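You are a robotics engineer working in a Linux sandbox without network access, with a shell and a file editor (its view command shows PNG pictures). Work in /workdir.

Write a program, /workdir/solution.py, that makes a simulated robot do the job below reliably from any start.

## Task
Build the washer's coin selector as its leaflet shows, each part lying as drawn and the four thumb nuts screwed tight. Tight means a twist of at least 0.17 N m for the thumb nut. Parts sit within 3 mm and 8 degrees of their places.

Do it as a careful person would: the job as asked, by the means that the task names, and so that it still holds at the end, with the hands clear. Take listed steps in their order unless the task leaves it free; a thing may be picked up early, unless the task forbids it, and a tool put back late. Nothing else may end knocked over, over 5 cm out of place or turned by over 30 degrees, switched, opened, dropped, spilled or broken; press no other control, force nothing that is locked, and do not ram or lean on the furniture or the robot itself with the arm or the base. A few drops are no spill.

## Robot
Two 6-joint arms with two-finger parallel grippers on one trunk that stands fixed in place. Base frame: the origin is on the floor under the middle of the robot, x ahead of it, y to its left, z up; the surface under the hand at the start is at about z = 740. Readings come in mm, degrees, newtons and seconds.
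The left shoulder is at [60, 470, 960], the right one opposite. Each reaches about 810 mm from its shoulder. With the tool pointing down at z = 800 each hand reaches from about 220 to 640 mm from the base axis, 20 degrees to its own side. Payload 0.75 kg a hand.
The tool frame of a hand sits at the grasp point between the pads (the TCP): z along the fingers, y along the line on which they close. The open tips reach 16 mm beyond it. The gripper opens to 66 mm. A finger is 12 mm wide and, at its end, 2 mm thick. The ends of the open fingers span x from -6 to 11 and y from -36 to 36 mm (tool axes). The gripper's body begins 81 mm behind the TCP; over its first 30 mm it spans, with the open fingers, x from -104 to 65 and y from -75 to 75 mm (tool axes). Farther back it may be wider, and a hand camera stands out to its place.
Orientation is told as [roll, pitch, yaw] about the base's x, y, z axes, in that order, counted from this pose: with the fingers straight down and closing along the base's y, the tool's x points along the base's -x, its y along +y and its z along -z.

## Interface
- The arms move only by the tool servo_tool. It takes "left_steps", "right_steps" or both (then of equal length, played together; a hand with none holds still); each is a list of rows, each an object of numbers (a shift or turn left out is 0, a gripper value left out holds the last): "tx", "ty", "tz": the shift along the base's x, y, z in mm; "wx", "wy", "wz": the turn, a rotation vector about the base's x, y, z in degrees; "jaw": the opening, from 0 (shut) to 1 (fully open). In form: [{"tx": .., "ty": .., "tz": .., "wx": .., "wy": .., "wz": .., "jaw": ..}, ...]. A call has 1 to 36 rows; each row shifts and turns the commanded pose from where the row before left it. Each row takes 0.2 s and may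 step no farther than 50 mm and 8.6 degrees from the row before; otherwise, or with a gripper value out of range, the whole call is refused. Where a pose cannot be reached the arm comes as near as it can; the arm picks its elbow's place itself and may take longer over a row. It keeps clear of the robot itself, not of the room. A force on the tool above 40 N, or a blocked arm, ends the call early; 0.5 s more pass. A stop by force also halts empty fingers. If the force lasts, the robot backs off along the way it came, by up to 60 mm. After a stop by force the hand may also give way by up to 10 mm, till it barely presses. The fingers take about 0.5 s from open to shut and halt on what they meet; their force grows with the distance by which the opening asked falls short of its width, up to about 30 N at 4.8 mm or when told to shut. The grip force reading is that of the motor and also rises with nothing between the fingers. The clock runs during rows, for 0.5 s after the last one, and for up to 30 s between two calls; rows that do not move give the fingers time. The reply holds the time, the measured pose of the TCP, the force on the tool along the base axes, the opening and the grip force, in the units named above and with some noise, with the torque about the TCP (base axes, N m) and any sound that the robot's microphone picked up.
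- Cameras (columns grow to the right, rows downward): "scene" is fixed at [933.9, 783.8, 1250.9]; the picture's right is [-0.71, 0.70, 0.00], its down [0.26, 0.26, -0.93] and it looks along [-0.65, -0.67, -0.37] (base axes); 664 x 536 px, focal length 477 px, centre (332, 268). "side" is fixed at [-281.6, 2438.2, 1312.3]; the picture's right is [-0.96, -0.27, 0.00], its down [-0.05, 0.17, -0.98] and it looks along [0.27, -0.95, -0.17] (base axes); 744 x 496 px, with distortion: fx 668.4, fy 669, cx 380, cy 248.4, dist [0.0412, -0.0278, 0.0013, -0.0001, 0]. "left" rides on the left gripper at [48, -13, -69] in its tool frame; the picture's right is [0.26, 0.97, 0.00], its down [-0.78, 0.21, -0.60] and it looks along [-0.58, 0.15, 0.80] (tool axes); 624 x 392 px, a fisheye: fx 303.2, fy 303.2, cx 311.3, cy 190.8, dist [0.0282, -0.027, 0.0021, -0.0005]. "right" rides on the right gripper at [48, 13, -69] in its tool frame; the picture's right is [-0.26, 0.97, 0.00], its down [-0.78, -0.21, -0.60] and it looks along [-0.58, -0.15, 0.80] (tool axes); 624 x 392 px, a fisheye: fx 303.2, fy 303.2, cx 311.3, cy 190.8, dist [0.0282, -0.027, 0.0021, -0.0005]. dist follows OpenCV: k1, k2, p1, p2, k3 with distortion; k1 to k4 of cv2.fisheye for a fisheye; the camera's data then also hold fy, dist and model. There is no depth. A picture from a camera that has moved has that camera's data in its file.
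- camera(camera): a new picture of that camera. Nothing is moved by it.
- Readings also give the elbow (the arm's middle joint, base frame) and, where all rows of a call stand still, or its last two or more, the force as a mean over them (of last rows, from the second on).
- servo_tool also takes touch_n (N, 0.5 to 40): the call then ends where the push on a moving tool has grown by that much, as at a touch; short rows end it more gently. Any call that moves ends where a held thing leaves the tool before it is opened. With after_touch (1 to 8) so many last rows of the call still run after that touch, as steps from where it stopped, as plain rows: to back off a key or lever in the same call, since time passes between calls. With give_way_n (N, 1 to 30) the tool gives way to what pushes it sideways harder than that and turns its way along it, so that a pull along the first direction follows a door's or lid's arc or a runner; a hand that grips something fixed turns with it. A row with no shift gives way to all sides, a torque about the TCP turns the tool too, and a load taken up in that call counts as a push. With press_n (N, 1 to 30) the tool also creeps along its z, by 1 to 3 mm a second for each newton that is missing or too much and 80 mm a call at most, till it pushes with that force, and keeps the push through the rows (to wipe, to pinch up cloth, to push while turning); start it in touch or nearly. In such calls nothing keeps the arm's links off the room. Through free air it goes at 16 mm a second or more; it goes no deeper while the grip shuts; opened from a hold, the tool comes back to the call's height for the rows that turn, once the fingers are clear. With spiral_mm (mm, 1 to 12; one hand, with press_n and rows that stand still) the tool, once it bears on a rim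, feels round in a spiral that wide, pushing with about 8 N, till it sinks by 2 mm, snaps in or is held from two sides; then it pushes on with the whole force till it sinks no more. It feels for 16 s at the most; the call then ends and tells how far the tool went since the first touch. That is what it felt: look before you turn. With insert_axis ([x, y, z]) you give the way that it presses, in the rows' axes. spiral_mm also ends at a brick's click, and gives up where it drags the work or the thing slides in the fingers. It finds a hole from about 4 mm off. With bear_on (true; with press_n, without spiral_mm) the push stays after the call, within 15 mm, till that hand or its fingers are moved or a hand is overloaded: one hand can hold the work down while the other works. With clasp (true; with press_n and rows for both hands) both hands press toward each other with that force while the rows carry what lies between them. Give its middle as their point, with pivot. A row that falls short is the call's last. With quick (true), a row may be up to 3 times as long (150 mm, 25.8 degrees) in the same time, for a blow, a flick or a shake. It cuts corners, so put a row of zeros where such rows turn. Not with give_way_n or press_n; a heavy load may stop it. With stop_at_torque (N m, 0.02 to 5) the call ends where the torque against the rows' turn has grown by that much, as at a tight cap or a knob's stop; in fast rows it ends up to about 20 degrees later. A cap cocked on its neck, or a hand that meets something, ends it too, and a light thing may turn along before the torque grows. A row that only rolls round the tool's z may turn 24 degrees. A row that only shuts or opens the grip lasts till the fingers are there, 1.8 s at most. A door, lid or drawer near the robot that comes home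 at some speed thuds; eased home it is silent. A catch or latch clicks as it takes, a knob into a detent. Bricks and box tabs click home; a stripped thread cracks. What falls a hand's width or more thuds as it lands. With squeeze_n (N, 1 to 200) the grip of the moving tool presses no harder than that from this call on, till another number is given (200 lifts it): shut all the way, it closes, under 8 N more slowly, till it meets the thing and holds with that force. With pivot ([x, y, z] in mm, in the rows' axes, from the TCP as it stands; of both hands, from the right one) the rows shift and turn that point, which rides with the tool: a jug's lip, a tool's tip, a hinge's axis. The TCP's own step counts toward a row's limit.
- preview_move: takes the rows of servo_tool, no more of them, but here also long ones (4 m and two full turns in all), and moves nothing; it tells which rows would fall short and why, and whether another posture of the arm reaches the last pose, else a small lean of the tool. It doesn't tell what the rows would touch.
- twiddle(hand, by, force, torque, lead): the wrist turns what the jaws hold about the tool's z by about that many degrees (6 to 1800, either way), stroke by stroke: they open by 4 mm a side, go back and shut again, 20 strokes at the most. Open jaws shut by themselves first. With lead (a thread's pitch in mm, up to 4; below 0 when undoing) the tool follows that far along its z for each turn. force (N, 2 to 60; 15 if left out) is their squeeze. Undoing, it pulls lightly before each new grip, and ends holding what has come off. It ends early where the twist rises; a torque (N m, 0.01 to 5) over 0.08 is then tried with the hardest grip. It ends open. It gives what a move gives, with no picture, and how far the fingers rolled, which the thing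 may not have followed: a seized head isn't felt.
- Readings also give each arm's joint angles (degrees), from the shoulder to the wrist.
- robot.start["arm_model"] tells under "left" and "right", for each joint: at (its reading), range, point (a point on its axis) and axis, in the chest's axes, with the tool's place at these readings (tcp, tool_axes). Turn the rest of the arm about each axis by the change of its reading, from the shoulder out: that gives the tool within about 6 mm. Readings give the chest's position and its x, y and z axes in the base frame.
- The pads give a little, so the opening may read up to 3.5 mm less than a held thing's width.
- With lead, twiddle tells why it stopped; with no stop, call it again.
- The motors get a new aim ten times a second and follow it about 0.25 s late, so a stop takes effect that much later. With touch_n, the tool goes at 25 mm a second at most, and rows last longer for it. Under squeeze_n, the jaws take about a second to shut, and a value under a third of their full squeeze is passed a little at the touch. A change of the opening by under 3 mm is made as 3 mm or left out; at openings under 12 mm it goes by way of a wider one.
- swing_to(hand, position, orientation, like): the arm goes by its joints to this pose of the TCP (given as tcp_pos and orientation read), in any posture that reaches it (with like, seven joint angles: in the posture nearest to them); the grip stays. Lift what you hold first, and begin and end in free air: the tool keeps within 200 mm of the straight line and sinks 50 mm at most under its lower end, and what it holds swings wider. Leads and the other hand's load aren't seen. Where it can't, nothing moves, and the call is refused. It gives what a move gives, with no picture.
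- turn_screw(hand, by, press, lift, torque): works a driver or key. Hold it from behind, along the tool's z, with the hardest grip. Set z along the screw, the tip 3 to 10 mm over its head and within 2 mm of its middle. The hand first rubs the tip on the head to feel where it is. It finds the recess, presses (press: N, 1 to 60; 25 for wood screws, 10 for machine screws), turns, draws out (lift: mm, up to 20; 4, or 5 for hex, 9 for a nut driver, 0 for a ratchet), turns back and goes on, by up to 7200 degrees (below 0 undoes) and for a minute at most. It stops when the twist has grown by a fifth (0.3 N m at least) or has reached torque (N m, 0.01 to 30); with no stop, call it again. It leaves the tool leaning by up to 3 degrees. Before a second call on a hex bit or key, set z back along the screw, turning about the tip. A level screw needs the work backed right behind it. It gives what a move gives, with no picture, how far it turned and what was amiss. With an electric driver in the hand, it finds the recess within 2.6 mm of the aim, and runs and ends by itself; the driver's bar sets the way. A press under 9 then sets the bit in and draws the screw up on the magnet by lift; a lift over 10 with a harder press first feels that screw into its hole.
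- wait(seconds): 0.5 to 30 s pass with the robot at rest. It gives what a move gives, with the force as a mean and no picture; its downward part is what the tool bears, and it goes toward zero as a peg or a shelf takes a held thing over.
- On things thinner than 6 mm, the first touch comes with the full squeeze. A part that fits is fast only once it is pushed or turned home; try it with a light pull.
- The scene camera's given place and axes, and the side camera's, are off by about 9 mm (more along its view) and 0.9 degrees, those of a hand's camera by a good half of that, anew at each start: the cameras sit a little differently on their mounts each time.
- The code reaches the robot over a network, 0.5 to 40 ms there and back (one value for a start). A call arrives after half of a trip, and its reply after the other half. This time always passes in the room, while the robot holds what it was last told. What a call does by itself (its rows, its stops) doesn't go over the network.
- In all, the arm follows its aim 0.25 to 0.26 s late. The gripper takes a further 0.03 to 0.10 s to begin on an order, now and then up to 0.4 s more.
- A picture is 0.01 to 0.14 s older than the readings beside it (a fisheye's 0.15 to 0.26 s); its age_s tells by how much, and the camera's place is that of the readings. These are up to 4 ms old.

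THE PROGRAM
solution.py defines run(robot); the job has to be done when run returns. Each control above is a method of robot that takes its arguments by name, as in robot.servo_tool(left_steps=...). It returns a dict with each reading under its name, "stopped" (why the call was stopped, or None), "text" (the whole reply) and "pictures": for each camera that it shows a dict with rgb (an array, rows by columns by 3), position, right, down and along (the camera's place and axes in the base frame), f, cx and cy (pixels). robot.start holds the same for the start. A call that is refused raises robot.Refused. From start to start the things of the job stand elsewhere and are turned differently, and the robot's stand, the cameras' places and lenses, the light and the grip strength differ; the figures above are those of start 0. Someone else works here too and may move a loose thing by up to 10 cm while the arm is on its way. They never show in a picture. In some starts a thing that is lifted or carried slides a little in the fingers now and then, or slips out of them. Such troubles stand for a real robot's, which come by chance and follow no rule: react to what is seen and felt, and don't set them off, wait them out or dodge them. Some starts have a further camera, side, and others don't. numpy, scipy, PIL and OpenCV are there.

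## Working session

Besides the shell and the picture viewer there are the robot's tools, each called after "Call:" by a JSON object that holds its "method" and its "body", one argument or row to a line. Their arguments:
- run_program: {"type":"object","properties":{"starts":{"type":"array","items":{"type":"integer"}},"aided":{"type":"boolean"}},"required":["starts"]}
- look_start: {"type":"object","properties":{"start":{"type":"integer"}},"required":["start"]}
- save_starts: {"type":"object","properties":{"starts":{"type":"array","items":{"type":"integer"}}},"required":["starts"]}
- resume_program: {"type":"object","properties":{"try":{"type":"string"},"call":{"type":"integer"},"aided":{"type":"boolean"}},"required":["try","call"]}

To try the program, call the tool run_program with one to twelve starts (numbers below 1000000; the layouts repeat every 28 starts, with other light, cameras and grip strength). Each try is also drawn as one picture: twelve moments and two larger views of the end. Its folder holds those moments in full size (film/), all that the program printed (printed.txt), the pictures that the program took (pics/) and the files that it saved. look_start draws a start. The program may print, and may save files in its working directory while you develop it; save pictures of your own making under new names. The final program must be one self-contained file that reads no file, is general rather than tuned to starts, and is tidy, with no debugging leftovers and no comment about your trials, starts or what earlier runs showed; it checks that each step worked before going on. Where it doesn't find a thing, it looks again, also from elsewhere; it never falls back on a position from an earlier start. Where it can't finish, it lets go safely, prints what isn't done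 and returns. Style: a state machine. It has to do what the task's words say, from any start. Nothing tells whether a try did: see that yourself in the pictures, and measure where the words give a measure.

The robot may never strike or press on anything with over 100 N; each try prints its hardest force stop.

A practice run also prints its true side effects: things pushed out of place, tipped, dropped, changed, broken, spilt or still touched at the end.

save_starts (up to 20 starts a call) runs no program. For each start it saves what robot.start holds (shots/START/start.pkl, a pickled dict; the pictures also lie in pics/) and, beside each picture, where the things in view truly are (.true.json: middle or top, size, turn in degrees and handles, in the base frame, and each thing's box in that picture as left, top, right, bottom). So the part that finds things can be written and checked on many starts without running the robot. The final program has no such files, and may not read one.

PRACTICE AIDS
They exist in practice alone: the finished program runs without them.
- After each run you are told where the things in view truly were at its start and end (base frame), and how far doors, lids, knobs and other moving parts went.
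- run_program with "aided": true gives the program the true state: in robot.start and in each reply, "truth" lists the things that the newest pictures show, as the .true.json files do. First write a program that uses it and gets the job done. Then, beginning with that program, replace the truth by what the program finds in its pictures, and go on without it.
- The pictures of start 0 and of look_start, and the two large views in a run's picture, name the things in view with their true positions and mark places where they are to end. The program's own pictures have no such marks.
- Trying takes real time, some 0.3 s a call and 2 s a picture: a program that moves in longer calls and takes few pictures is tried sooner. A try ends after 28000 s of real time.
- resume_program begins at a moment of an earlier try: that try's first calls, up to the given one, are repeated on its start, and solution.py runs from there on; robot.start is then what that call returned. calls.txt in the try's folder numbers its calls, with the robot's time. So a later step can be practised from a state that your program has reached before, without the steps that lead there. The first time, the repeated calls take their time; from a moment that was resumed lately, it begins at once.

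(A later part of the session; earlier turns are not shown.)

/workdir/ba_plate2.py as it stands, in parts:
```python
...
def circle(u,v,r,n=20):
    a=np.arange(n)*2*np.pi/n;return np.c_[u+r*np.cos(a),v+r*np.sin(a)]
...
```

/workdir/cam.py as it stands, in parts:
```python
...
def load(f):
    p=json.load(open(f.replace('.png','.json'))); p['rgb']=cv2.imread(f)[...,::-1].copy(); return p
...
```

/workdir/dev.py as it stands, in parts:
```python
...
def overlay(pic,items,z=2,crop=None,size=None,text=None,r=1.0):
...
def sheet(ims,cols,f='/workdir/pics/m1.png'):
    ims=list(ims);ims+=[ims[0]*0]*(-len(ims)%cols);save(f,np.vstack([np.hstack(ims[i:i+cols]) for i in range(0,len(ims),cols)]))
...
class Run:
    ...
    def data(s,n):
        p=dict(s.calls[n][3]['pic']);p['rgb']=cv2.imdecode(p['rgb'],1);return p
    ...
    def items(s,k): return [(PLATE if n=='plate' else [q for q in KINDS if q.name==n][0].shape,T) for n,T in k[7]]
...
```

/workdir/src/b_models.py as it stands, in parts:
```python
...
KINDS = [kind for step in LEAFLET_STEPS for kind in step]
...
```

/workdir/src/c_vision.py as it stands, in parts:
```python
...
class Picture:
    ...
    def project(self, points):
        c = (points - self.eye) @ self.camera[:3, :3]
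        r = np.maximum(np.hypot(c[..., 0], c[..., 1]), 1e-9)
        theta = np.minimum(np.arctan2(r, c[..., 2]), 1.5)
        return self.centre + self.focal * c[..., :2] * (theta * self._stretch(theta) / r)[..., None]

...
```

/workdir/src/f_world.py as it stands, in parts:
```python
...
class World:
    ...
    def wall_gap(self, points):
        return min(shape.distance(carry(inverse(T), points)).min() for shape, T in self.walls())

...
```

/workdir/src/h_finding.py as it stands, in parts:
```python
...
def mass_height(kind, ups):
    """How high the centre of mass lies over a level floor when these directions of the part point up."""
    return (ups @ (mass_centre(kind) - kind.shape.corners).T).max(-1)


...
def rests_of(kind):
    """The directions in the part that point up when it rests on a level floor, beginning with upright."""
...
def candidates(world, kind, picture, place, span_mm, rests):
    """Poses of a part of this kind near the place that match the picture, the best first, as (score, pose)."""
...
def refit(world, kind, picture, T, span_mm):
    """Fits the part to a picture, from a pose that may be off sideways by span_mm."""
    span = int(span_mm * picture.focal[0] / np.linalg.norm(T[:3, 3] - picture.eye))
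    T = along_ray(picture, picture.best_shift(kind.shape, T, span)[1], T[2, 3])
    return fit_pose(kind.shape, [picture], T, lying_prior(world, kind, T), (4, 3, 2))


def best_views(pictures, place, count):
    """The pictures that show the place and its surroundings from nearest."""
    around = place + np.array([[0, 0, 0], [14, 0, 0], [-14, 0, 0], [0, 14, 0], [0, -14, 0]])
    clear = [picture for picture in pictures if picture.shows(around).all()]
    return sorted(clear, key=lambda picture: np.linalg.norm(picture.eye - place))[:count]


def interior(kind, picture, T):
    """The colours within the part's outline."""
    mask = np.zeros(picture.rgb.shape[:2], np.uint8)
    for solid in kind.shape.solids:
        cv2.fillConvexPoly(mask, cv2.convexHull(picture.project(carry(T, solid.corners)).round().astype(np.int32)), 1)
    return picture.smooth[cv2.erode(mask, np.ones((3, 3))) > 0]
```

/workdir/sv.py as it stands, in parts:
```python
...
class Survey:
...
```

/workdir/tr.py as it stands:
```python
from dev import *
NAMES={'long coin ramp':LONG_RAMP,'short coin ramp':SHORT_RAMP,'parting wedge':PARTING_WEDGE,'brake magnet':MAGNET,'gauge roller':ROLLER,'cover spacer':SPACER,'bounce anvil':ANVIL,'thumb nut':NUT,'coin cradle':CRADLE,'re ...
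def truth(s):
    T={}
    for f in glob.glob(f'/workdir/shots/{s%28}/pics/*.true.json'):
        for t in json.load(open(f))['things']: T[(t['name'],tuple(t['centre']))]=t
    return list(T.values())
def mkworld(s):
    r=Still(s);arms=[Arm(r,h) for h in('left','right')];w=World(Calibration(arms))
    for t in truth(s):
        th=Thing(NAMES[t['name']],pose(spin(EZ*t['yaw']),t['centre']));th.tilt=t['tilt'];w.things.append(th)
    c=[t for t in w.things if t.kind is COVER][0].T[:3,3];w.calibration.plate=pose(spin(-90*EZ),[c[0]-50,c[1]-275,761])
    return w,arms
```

View /workdir/pics/m1.png

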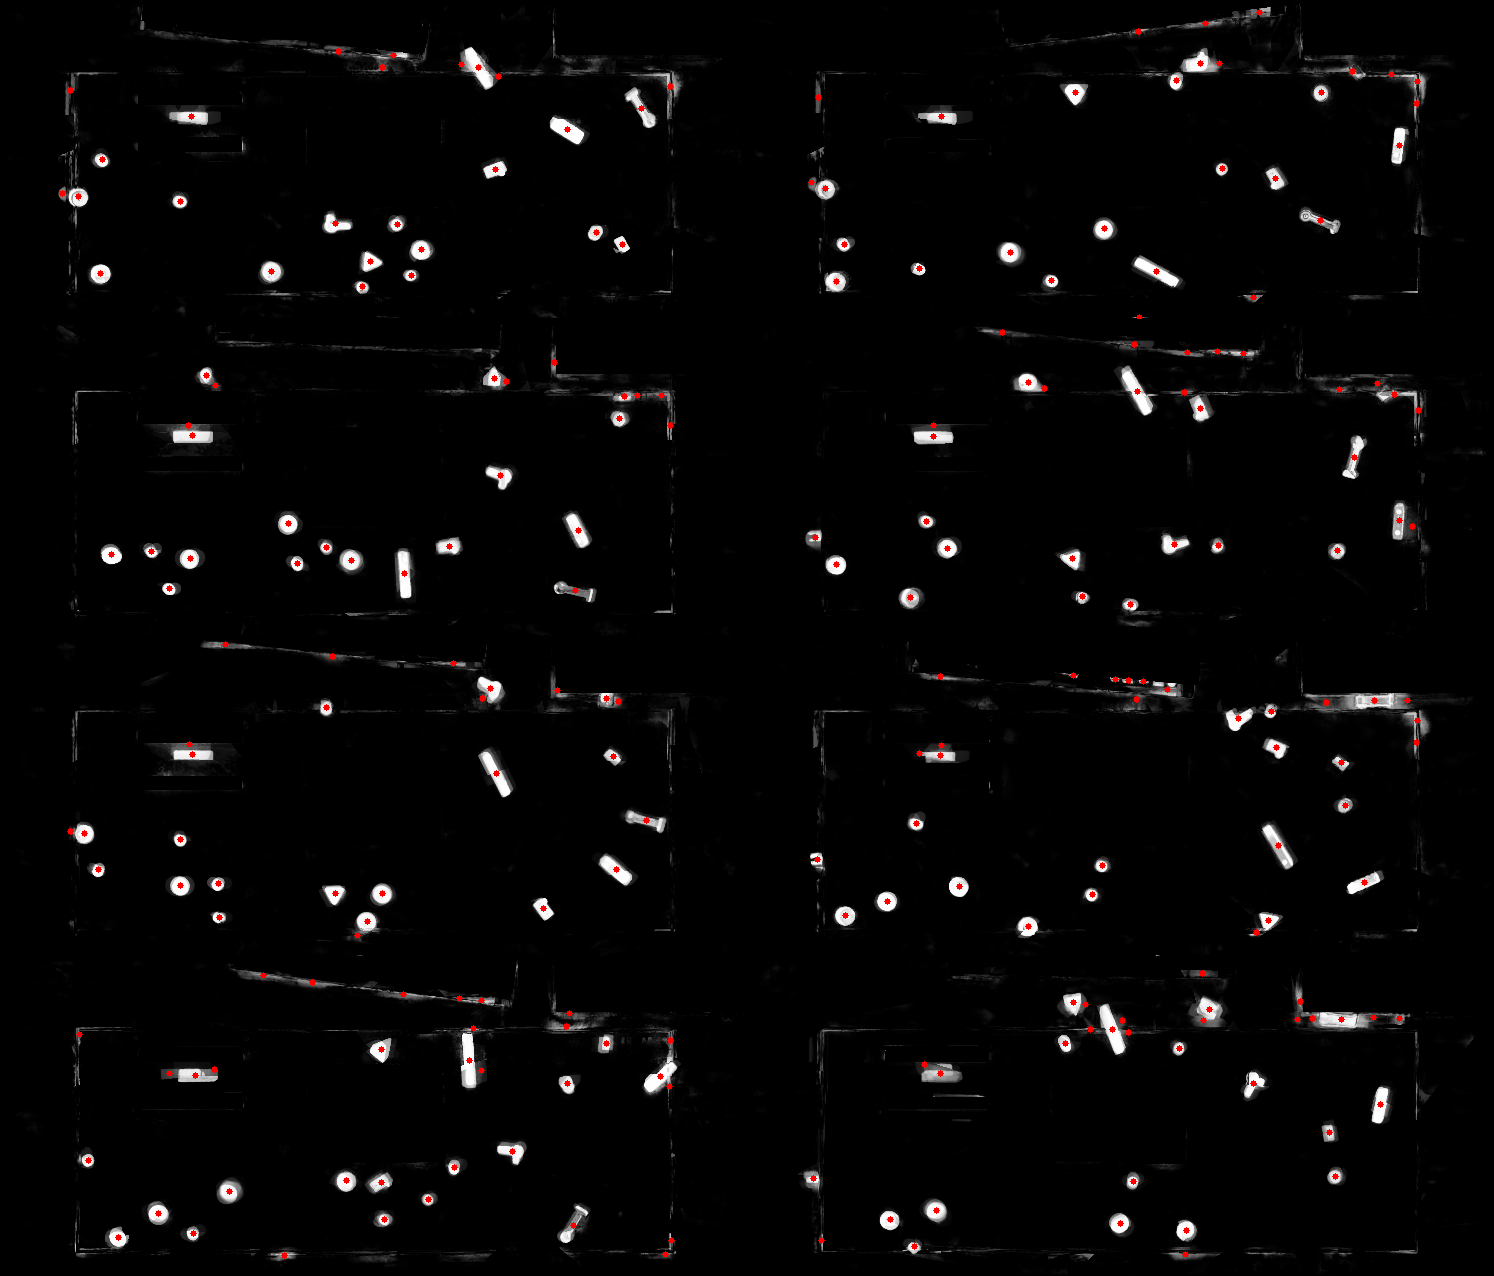

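```bash
cd /workdir && cat > t12.py <<'EOF'
from sv import *
from multiprocessing import Pool
PL=pickle.load(open('places.pkl','rb'))
def job(n):
    s=Survey(n);w=s.world;w.mat,w.leaflet,pl=PL[n];rows=[];t0=time.time()
    for p,odd,area in pl:
        views=best_views(s.pics,p,3)
        if not views or w.wall_gap(p[None])<4: continue
        res=[]
        for k in KINDS:
            for tier,rests in enumerate((rests_of(k)[:1],[r for r in rests_of(k)[1:] if mass_height(k,r)<12])):
                if not rests: continue
                c=candidates(w,k,views[0],p,14,rests)[:3]
                f=max((refit(w,k,views[0],T,1) for _,T in c),key=lambda f:f.score)
                fs=[f]+[refit(w,k,v,f.T,8) for v in views[1:]]
                cols=[interior(k,v,g.T) for v,g in zip(views,fs)]
                res.append((k.name,tier,c[0][0],[g.score for g in fs],f.T,cols,[g.count for g in fs]))
        t=min(s.truth,key=lambda t:np.linalg.norm(p[:2]-t['centre'][:2]));d=np.linalg.norm(p[:2]-t['centre'][:2])
        rows.append((n,p,odd,area,NAMES[t['name']].name if d<16 else '-',t['tilt'],d,res,[v.data['call'] for v in views]))
    print(n,time.time()-t0);return rows
if __name__=='__main__':
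    with Pool(2) as P: R=sum(P.map(job,list(PL)),[])
    pickle.dump(R,open('rec.pkl','wb'))
EOF
python3 t12.py; cat > t13.py <<'EOF'
from dev import *
R=pickle.load(open('rec.pkl','rb'))
for n,p,odd,area,name,tilt,d,res,calls in R:
    res=sorted(res,key=lambda r:-np.mean(r[3]));m=[np.mean(r[3]) for r in res]
    true=[i for i,r in enumerate(res) if r[0]==name and r[1]==(tilt>60)]
    if name=='-' and m[0]<.45: continue
    if true and true[0]==0 and m[0]-m[1]>.1 and m[0]>.55: continue
    print(n,p[:2].round(),f'{odd:.2f} {area:.0f}',name,f'T{tilt:.0f} d{d:.0f}',f'{m[true[0]]:.2f}' if true else '','|',' '.join(f'{r[0]}{r[1]}:{a:.2f}' for r,a in zip(res[:3],m)))
EOF
python3 t13.py
```

```text
0 [ 470. -232.] 0.98 603 switch T0 d3 0.73 | switch0:0.73 switch1:0.71 anvil1:0.52
0 [315. 360.] 0.95 700 - T0 d160  | nut0:0.79 nut1:0.56 magnet0:0.41
0 [ 358. -422.] 0.93 353 anvil T0 d6 0.70 | anvil0:0.70 anvil1:0.70 spacer1:0.55
0 [430. 394.] 0.93 670 - T0 d63  | nut0:0.80 nut1:0.62 magnet0:0.45
0 [641. -79.] 0.60 436 - T18 d131  | switch1:0.58 long ramp0:0.50 spacer1:0.47
0 [ 595. -494.] 0.50 999 - T0 d55  | long ramp1:0.55 short ramp1:0.53 switch1:0.52
0 [623. -62.] 0.31 243 - T18 d146  | switch1:0.59 long ramp0:0.55 short ramp1:0.49
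0 [648.   4.] 0.27 790 - T18 d214  | switch1:0.54 long ramp0:0.50 lever0:0.49
0 [ 610. -236.] 0.25 70 - T18 d30  | wedge1:0.55 switch1:0.45 anvil0:0.43
0 [ 629. -181.] 0.25 63 - T18 d28  | long ramp1:0.48 long ramp0:0.48 wedge0:0.47
0 [590. 405.] 0.24 673 - T0 d119  | long ramp1:0.51 wedge1:0.51 short ramp1:0.47
1 [ 449. -285.] 0.93 556 switch T0 d7 0.79 | switch0:0.79 switch1:0.73 anvil0:0.56
1 [296. 375.] 0.93 718 - T0 d60  | nut0:0.70 wedge0:0.52 cradle1:0.49
1 [435. 390.] 0.89 668 - T0 d84  | nut0:0.70 nut1:0.52 magnet0:0.40
1 [ 593. -497.] 0.54 686 - T0 d94  | long ramp1:0.54 lever1:0.51 short ramp1:0.50
1 [ 609. -401.] 0.45 493 anvil T0 d7 0.64 | anvil0:0.64 anvil1:0.64 switch1:0.63
1 [ 698. -261.] 0.43 472 - T90 d116  | magnet1:0.55 switch1:0.51 spacer1:0.44
1 [ 271. -251.] 0.40 184 - T0 d154  | roller1:0.61 short ramp1:0.60 switch1:0.60
1 [ 561. -497.] 0.35 281 - T0 d64  | lever1:0.53 long ramp1:0.52 switch1:0.51
1 [ 681. -180.] 0.32 533 - T90 d50  | magnet1:0.48 roller1:0.46 long ramp0:0.43
1 [670. -80.] 0.30 238 - T0 d89  | switch1:0.46 lever0:0.38 long ramp0:0.37
1 [ 604. -458.] 0.24 331 - T0 d54  | switch1:0.64 long ramp1:0.60 long ramp0:0.58
1 [573. 401.] 0.24 400 - T0 d179  | long ramp1:0.55 short ramp1:0.49 lever1:0.44
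1 [ 622. -200.] 0.22 63 - T90 d38  | long ramp1:0.49 short ramp1:0.44 wedge1:0.44
2 [368. 323.] 1.00 648 - T0 d61  | nut0:0.86 nut1:0.56 magnet0:0.39
2 [375. 440.] 1.00 632 - T0 d56  | nut0:0.80 nut1:0.59 anvil0:0.42
2 [383. -67.] 0.97 641 switch T0 d6 0.82 | switch0:0.82 switch1:0.77 anvil0:0.60
2 [ 605. -331.] 0.74 324 anvil T0 d6 0.66 | anvil0:0.66 anvil1:0.66 spacer1:0.49
2 [ 606. -387.] 0.36 562 - T0 d62  | short ramp1:0.54 long ramp0:0.53 short ramp0:0.49
2 [568. 324.] 0.32 250 - T0 d28  | switch1:0.52 spacer1:0.49 long ramp1:0.44
2 [ 629. -154.] 0.30 45 - T90 d29  | switch1:0.52 long ramp1:0.50 wedge0:0.49
2 [ 561. -400.] 0.30 376 - T0 d82  | short ramp1:0.53 long ramp1:0.51 lever1:0.47
2 [627. 282.] 0.24 135 - T0 d25  | short ramp1:0.56 magnet0:0.54 switch1:0.52
2 [ 607. -351.] 0.24 50 - T0 d26  | long ramp1:0.56 wedge1:0.47 long ramp0:0.45
4 [356. 523.] 0.99 641 - T90 d57  | nut0:0.77 nut1:0.52 magnet0:0.39
4 [588. -24.] 0.97 657 switch T0 d5 0.76 | switch0:0.76 switch1:0.74 anvil0:0.54
4 [ 609. -315.] 0.70 612 - T0 d17  | anvil0:0.69 anvil1:0.68 roller1:0.49
4 [398. 555.] 0.69 436 spacer T90 d9 0.46 | magnet1:0.59 anvil0:0.55 magnet0:0.53
4 [671. -89.] 0.49 371 - T0 d109  | magnet1:0.46 wedge1:0.45 cradle1:0.42
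4 [ 583. -351.] 0.33 428 - T0 d58  | long ramp1:0.55 short ramp1:0.50 long ramp0:0.48
4 [672.  -5.] 0.31 439 - T0 d86  | switch1:0.45 long ramp1:0.45 magnet1:0.43
4 [674. -50.] 0.29 236 - T0 d92  | magnet1:0.50 spacer1:0.48 wedge0:0.45
4 [619. 210.] 0.28 40 - T20 d33  | long ramp1:0.49 short ramp1:0.45 anvil1:0.43
4 [ 616. -233.] 0.28 333 - T0 d66  | lever0:0.61 short ramp1:0.56 long ramp0:0.55
4 [613.  -0.] 0.27 250 - T0 d32  | switch1:0.57 wedge1:0.46 long ramp1:0.46
4 [685.  75.] 0.25 632 - T0 d71  | magnet1:0.51 switch1:0.49 spacer1:0.42
4 [564. 377.] 0.24 288 - T0 d24  | cradle1:0.49 switch1:0.38 spacer1:0.37
4 [ 410. -341.] 0.24 439 - T0 d25  | short ramp0:0.65 switch1:0.56 long ramp0:0.55
4 [ 624. -289.] 0.22 511 - T0 d18  | anvil0:0.63 anvil1:0.63 switch1:0.61
9 [ 320. -207.] 0.97 587 switch T0 d5 0.80 | switch0:0.80 switch1:0.79 anvil0:0.52
9 [436. 482.] 0.96 686 - T0 d64  | nut0:0.83 nut1:0.53 roller1:0.42
9 [ 633. -303.] 0.92 328 roller T90 d3 0.69 | roller1:0.69 magnet1:0.69 spacer1:0.55
9 [ 547. -312.] 0.89 351 anvil T0 d6 0.70 | anvil0:0.70 anvil1:0.70 spacer1:0.49
9 [ 629. -320.] 0.40 133 - T90 d20  | spacer1:0.53 short ramp1:0.52 long ramp1:0.51
9 [717. 268.] 0.40 511 - T17 d177  | long ramp1:0.51 long ramp0:0.50 short ramp1:0.48
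9 [687. -74.] 0.34 364 - T0 d60  | magnet1:0.54 spacer1:0.52 switch1:0.50
9 [ 634. -116.] 0.29 68 - T0 d20  | cradle0:0.75 cradle1:0.56 magnet0:0.49
9 [699. 107.] 0.26 403 - T17 d83  | switch1:0.50 long ramp1:0.50 short ramp1:0.43
9 [440. 503.] 0.24 36 - T0 d76  | nut0:0.81 nut1:0.54 wedge0:0.46
9 [280.  73.] 0.23 160 - T0 d22  | short ramp1:0.50 wedge1:0.48 long ramp0:0.48
14 [330. 298.] 1.00 684 - T0 d106  | nut0:0.81 nut1:0.53 magnet0:0.40
14 [ 555. -288.] 0.96 567 switch T0 d7 0.78 | switch1:0.78 switch0:0.78 anvil1:0.54
14 [309. 361.] 0.93 686 - T90 d93  | nut0:0.79 nut1:0.54 short ramp1:0.47
14 [ 624. -435.] 0.84 1717 lever T90 d10 0.63 | switch1:0.67 lever1:0.63 short ramp1:0.59
14 [ 532. -385.] 0.80 297 anvil T0 d7 0.67 | anvil0:0.67 anvil1:0.67 nut0:0.47
14 [393. 402.] 0.70 367 spacer T90 d7 0.36 | switch1:0.57 long ramp0:0.45 spacer0:0.44
14 [ 644. -125.] 0.55 812 - T0 d110  | switch1:0.67 spacer1:0.59 magnet1:0.53
14 [ 594. -500.] 0.52 752 - T90 d79  | long ramp1:0.53 short ramp1:0.51 wedge1:0.50
14 [657. -66.] 0.43 144 - T0 d169  | switch1:0.62 long ramp0:0.51 magnet1:0.49
14 [660. -47.] 0.41 99 - T0 d188  | switch1:0.62 long ramp0:0.49 long ramp1:0.44
14 [ 622. -364.] 0.33 1318 - T90 d68  | short ramp1:0.55 lever1:0.49 long ramp1:0.47
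14 [ 561. -497.] 0.33 299 - T90 d98  | long ramp1:0.52 wedge0:0.50 switch1:0.48
14 [ 624. -485.] 0.33 130 - T90 d55  | long ramp1:0.56 short ramp1:0.49 magnet0:0.48
14 [666. 215.] 0.31 443 - T0 d126  | switch1:0.48 long ramp1:0.46 short ramp1:0.43
14 [629. -79.] 0.27 934 - T0 d150  | switch1:0.59 short ramp0:0.58 long ramp0:0.53
14 [563. 215.] 0.25 164 - T0 d25  | cover0:0.48 short ramp1:0.44 switch1:0.43
18 [389. 375.] 1.00 680 - T0 d59  | nut0:0.81 nut1:0.53 magnet0:0.41
18 [352. 436.] 1.00 576 - T0 d111  | nut0:0.77 nut1:0.53 long ramp1:0.42
18 [436.  41.] 0.93 576 switch T0 d2 0.75 | switch1:0.75 switch0:0.75 anvil0:0.50
18 [ 644. -296.] 0.91 387 anvil T0 d4 0.69 | anvil0:0.69 anvil1:0.69 wedge1:0.54
18 [ 708. -110.] 0.52 407 - T0 d96  | magnet1:0.52 switch1:0.51 long ramp0:0.48
18 [326. 186.] 0.50 313 - T0 d127  | long ramp0:0.56 wedge1:0.56 short ramp0:0.54
18 [ 669. -237.] 0.45 646 - T0 d65  | long ramp1:0.56 short ramp0:0.56 lever0:0.55
18 [666. -97.] 0.40 101 - T0 d52  | long ramp0:0.55 lever0:0.49 wedge1:0.46
18 [716.   7.] 0.37 603 - T0 d90  | spacer1:0.47 switch1:0.44 long ramp1:0.44
18 [746. 217.] 0.35 688 - T0 d189  | switch1:0.45 long ramp1:0.44 short ramp1:0.42
18 [605. 291.] 0.32 38 - T0 d37  | long ramp0:0.45 anvil1:0.45 long ramp1:0.42
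18 [599. 359.] 0.31 252 - T0 d35  | switch1:0.54 long ramp1:0.43 cover0:0.42
18 [ 688. -241.] 0.28 551 - T0 d73  | switch1:0.62 lever1:0.50 short ramp0:0.48
18 [657. 494.] 0.24 252 - T0 d182  | switch1:0.55 short ramp1:0.50 long ramp1:0.49
18 [711. -76.] 0.24 124 - T0 d99  | long ramp0:0.48 wedge0:0.48 switch1:0.47
18 [ 603. -110.] 0.24 243 - T0 d21  | long ramp0:0.84 long ramp1:0.63 short ramp0:0.61
18 [ 326. -386.] 0.23 182 - T0 d145  | switch1:0.62 short ramp1:0.56 anvil0:0.54
18 [ 579. -392.] 0.22 32 - T0 d19  | short ramp1:0.58 long ramp1:0.49 spacer1:0.45
18 [ 347. -394.] 0.22 191 - T0 d148  | roller1:0.51 switch1:0.50 cradle1:0.46
22 [337. 123.] 0.98 698 - T0 d59  | nut0:0.78 nut1:0.54 magnet0:0.46
22 [323. 192.] 0.96 650 - T0 d50  | nut0:0.76 nut1:0.54 magnet0:0.42
22 [ 623. -485.] 0.95 1487 lever T90 d13 0.60 | lever1:0.60 switch1:0.56 short ramp1:0.52
22 [ 639. -286.] 0.94 934 switch T0 d13 0.83 | switch0:0.83 switch1:0.83 anvil0:0.57
22 [385. 307.] 0.88 385 spacer T90 d7 0.70 | spacer1:0.70 magnet1:0.64 long ramp1:0.58
22 [ 455. -467.] 0.84 362 anvil T0 d6 0.73 | anvil0:0.73 anvil1:0.73 roller1:0.63
22 [ 626. -571.] 0.47 245 - T90 d97  | long ramp0:0.60 short ramp0:0.54 switch1:0.53
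22 [ 623. -277.] 0.36 304 - T0 d28  | switch0:0.83 switch1:0.83 anvil1:0.57
22 [ 271. -251.] 0.35 502 - T0 d42  | switch1:0.68 short ramp1:0.67 long ramp1:0.65
22 [ 625. -442.] 0.35 108 - T90 d34  | roller0:0.50 magnet1:0.49 wedge0:0.48
22 [ 627. -533.] 0.29 207 - T90 d58  | switch1:0.59 long ramp0:0.58 short ramp0:0.54
22 [ 622. -156.] 0.26 90 - T0 d21  | lever1:0.55 long ramp1:0.55 short ramp1:0.52
22 [ 693. -276.] 0.25 385 - T0 d43  | magnet1:0.58 spacer1:0.49 switch1:0.49
22 [ 605. -165.] 0.25 74 - T0 d27  | switch1:0.50 magnet1:0.44 wedge1:0.42
22 [291. 294.] 0.24 169 - T90 d101  | short ramp1:0.59 magnet1:0.54 long ramp1:0.54
22 [ 609. -108.] 0.23 362 - T0 d31  | short ramp1:0.59 long ramp1:0.56 switch1:0.55
22 [ 646. -101.] 0.22 61 - T0 d29  | wedge0:0.75 roller1:0.44 wedge1:0.41
22 [ 624. -419.] 0.22 122 - T90 d56  | anvil0:0.47 switch1:0.44 short ramp1:0.39
```

```bash
cd /workdir && cat > t13.py <<'EOF'
from sv import *
import colorsys
R=pickle.load(open('rec.pkl','rb'));S={}
ims=[];tab={}
for n,p,odd,area,name,tilt,d,res,calls in R:
    if name=='-': continue
    r=[r for r in res if r[0]==name and r[1]==(tilt>60)][0];k=[k for k in KINDS if k.name==name][0]
    for c in r[5]: tab.setdefault(name,[]).append(c)
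    if tilt>60 or (name=='anvil' and p[0]>590):
        s=S.setdefault(n,None) or Survey(n);S[n]=s
        for i,c in enumerate(calls[:2]):
            pic=[q for q in s.pics if q.data['call']==c][0]
            ims.append(overlay(pic,[(k.shape,r[4])] if i==0 else [],crop=(pic.project(p),45),size=220,text=f'{n} {name} {r[3][i]:.2f}',r=.7))
sheet(ims,8)
out=[]
for name,cs in tab.items():
    im=np.full((260,360,3),60,np.uint8)
    for c in cs:
        c=c[::max(1,len(c)//60)];h=cv2.cvtColor(np.float32(c[None]/255),cv2.COLOR_RGB2HSV)[0]
        for a,b in zip(h,c): cv2.circle(im,(int((a[0]+60)%360),int(255-a[1]*250)),1,tuple(int(x) for x in b),-1)
    for x in range(0,360,30): cv2.putText(im,str(x-60),(x,258),0,.3,(255,255,255))
    cv2.putText(im,name,(250,20),0,.5,(255,255,255));out.append(im)
sheet(out,4,'pics/m2.png')
EOF
python3 t13.py
```

```text
(no output)
```

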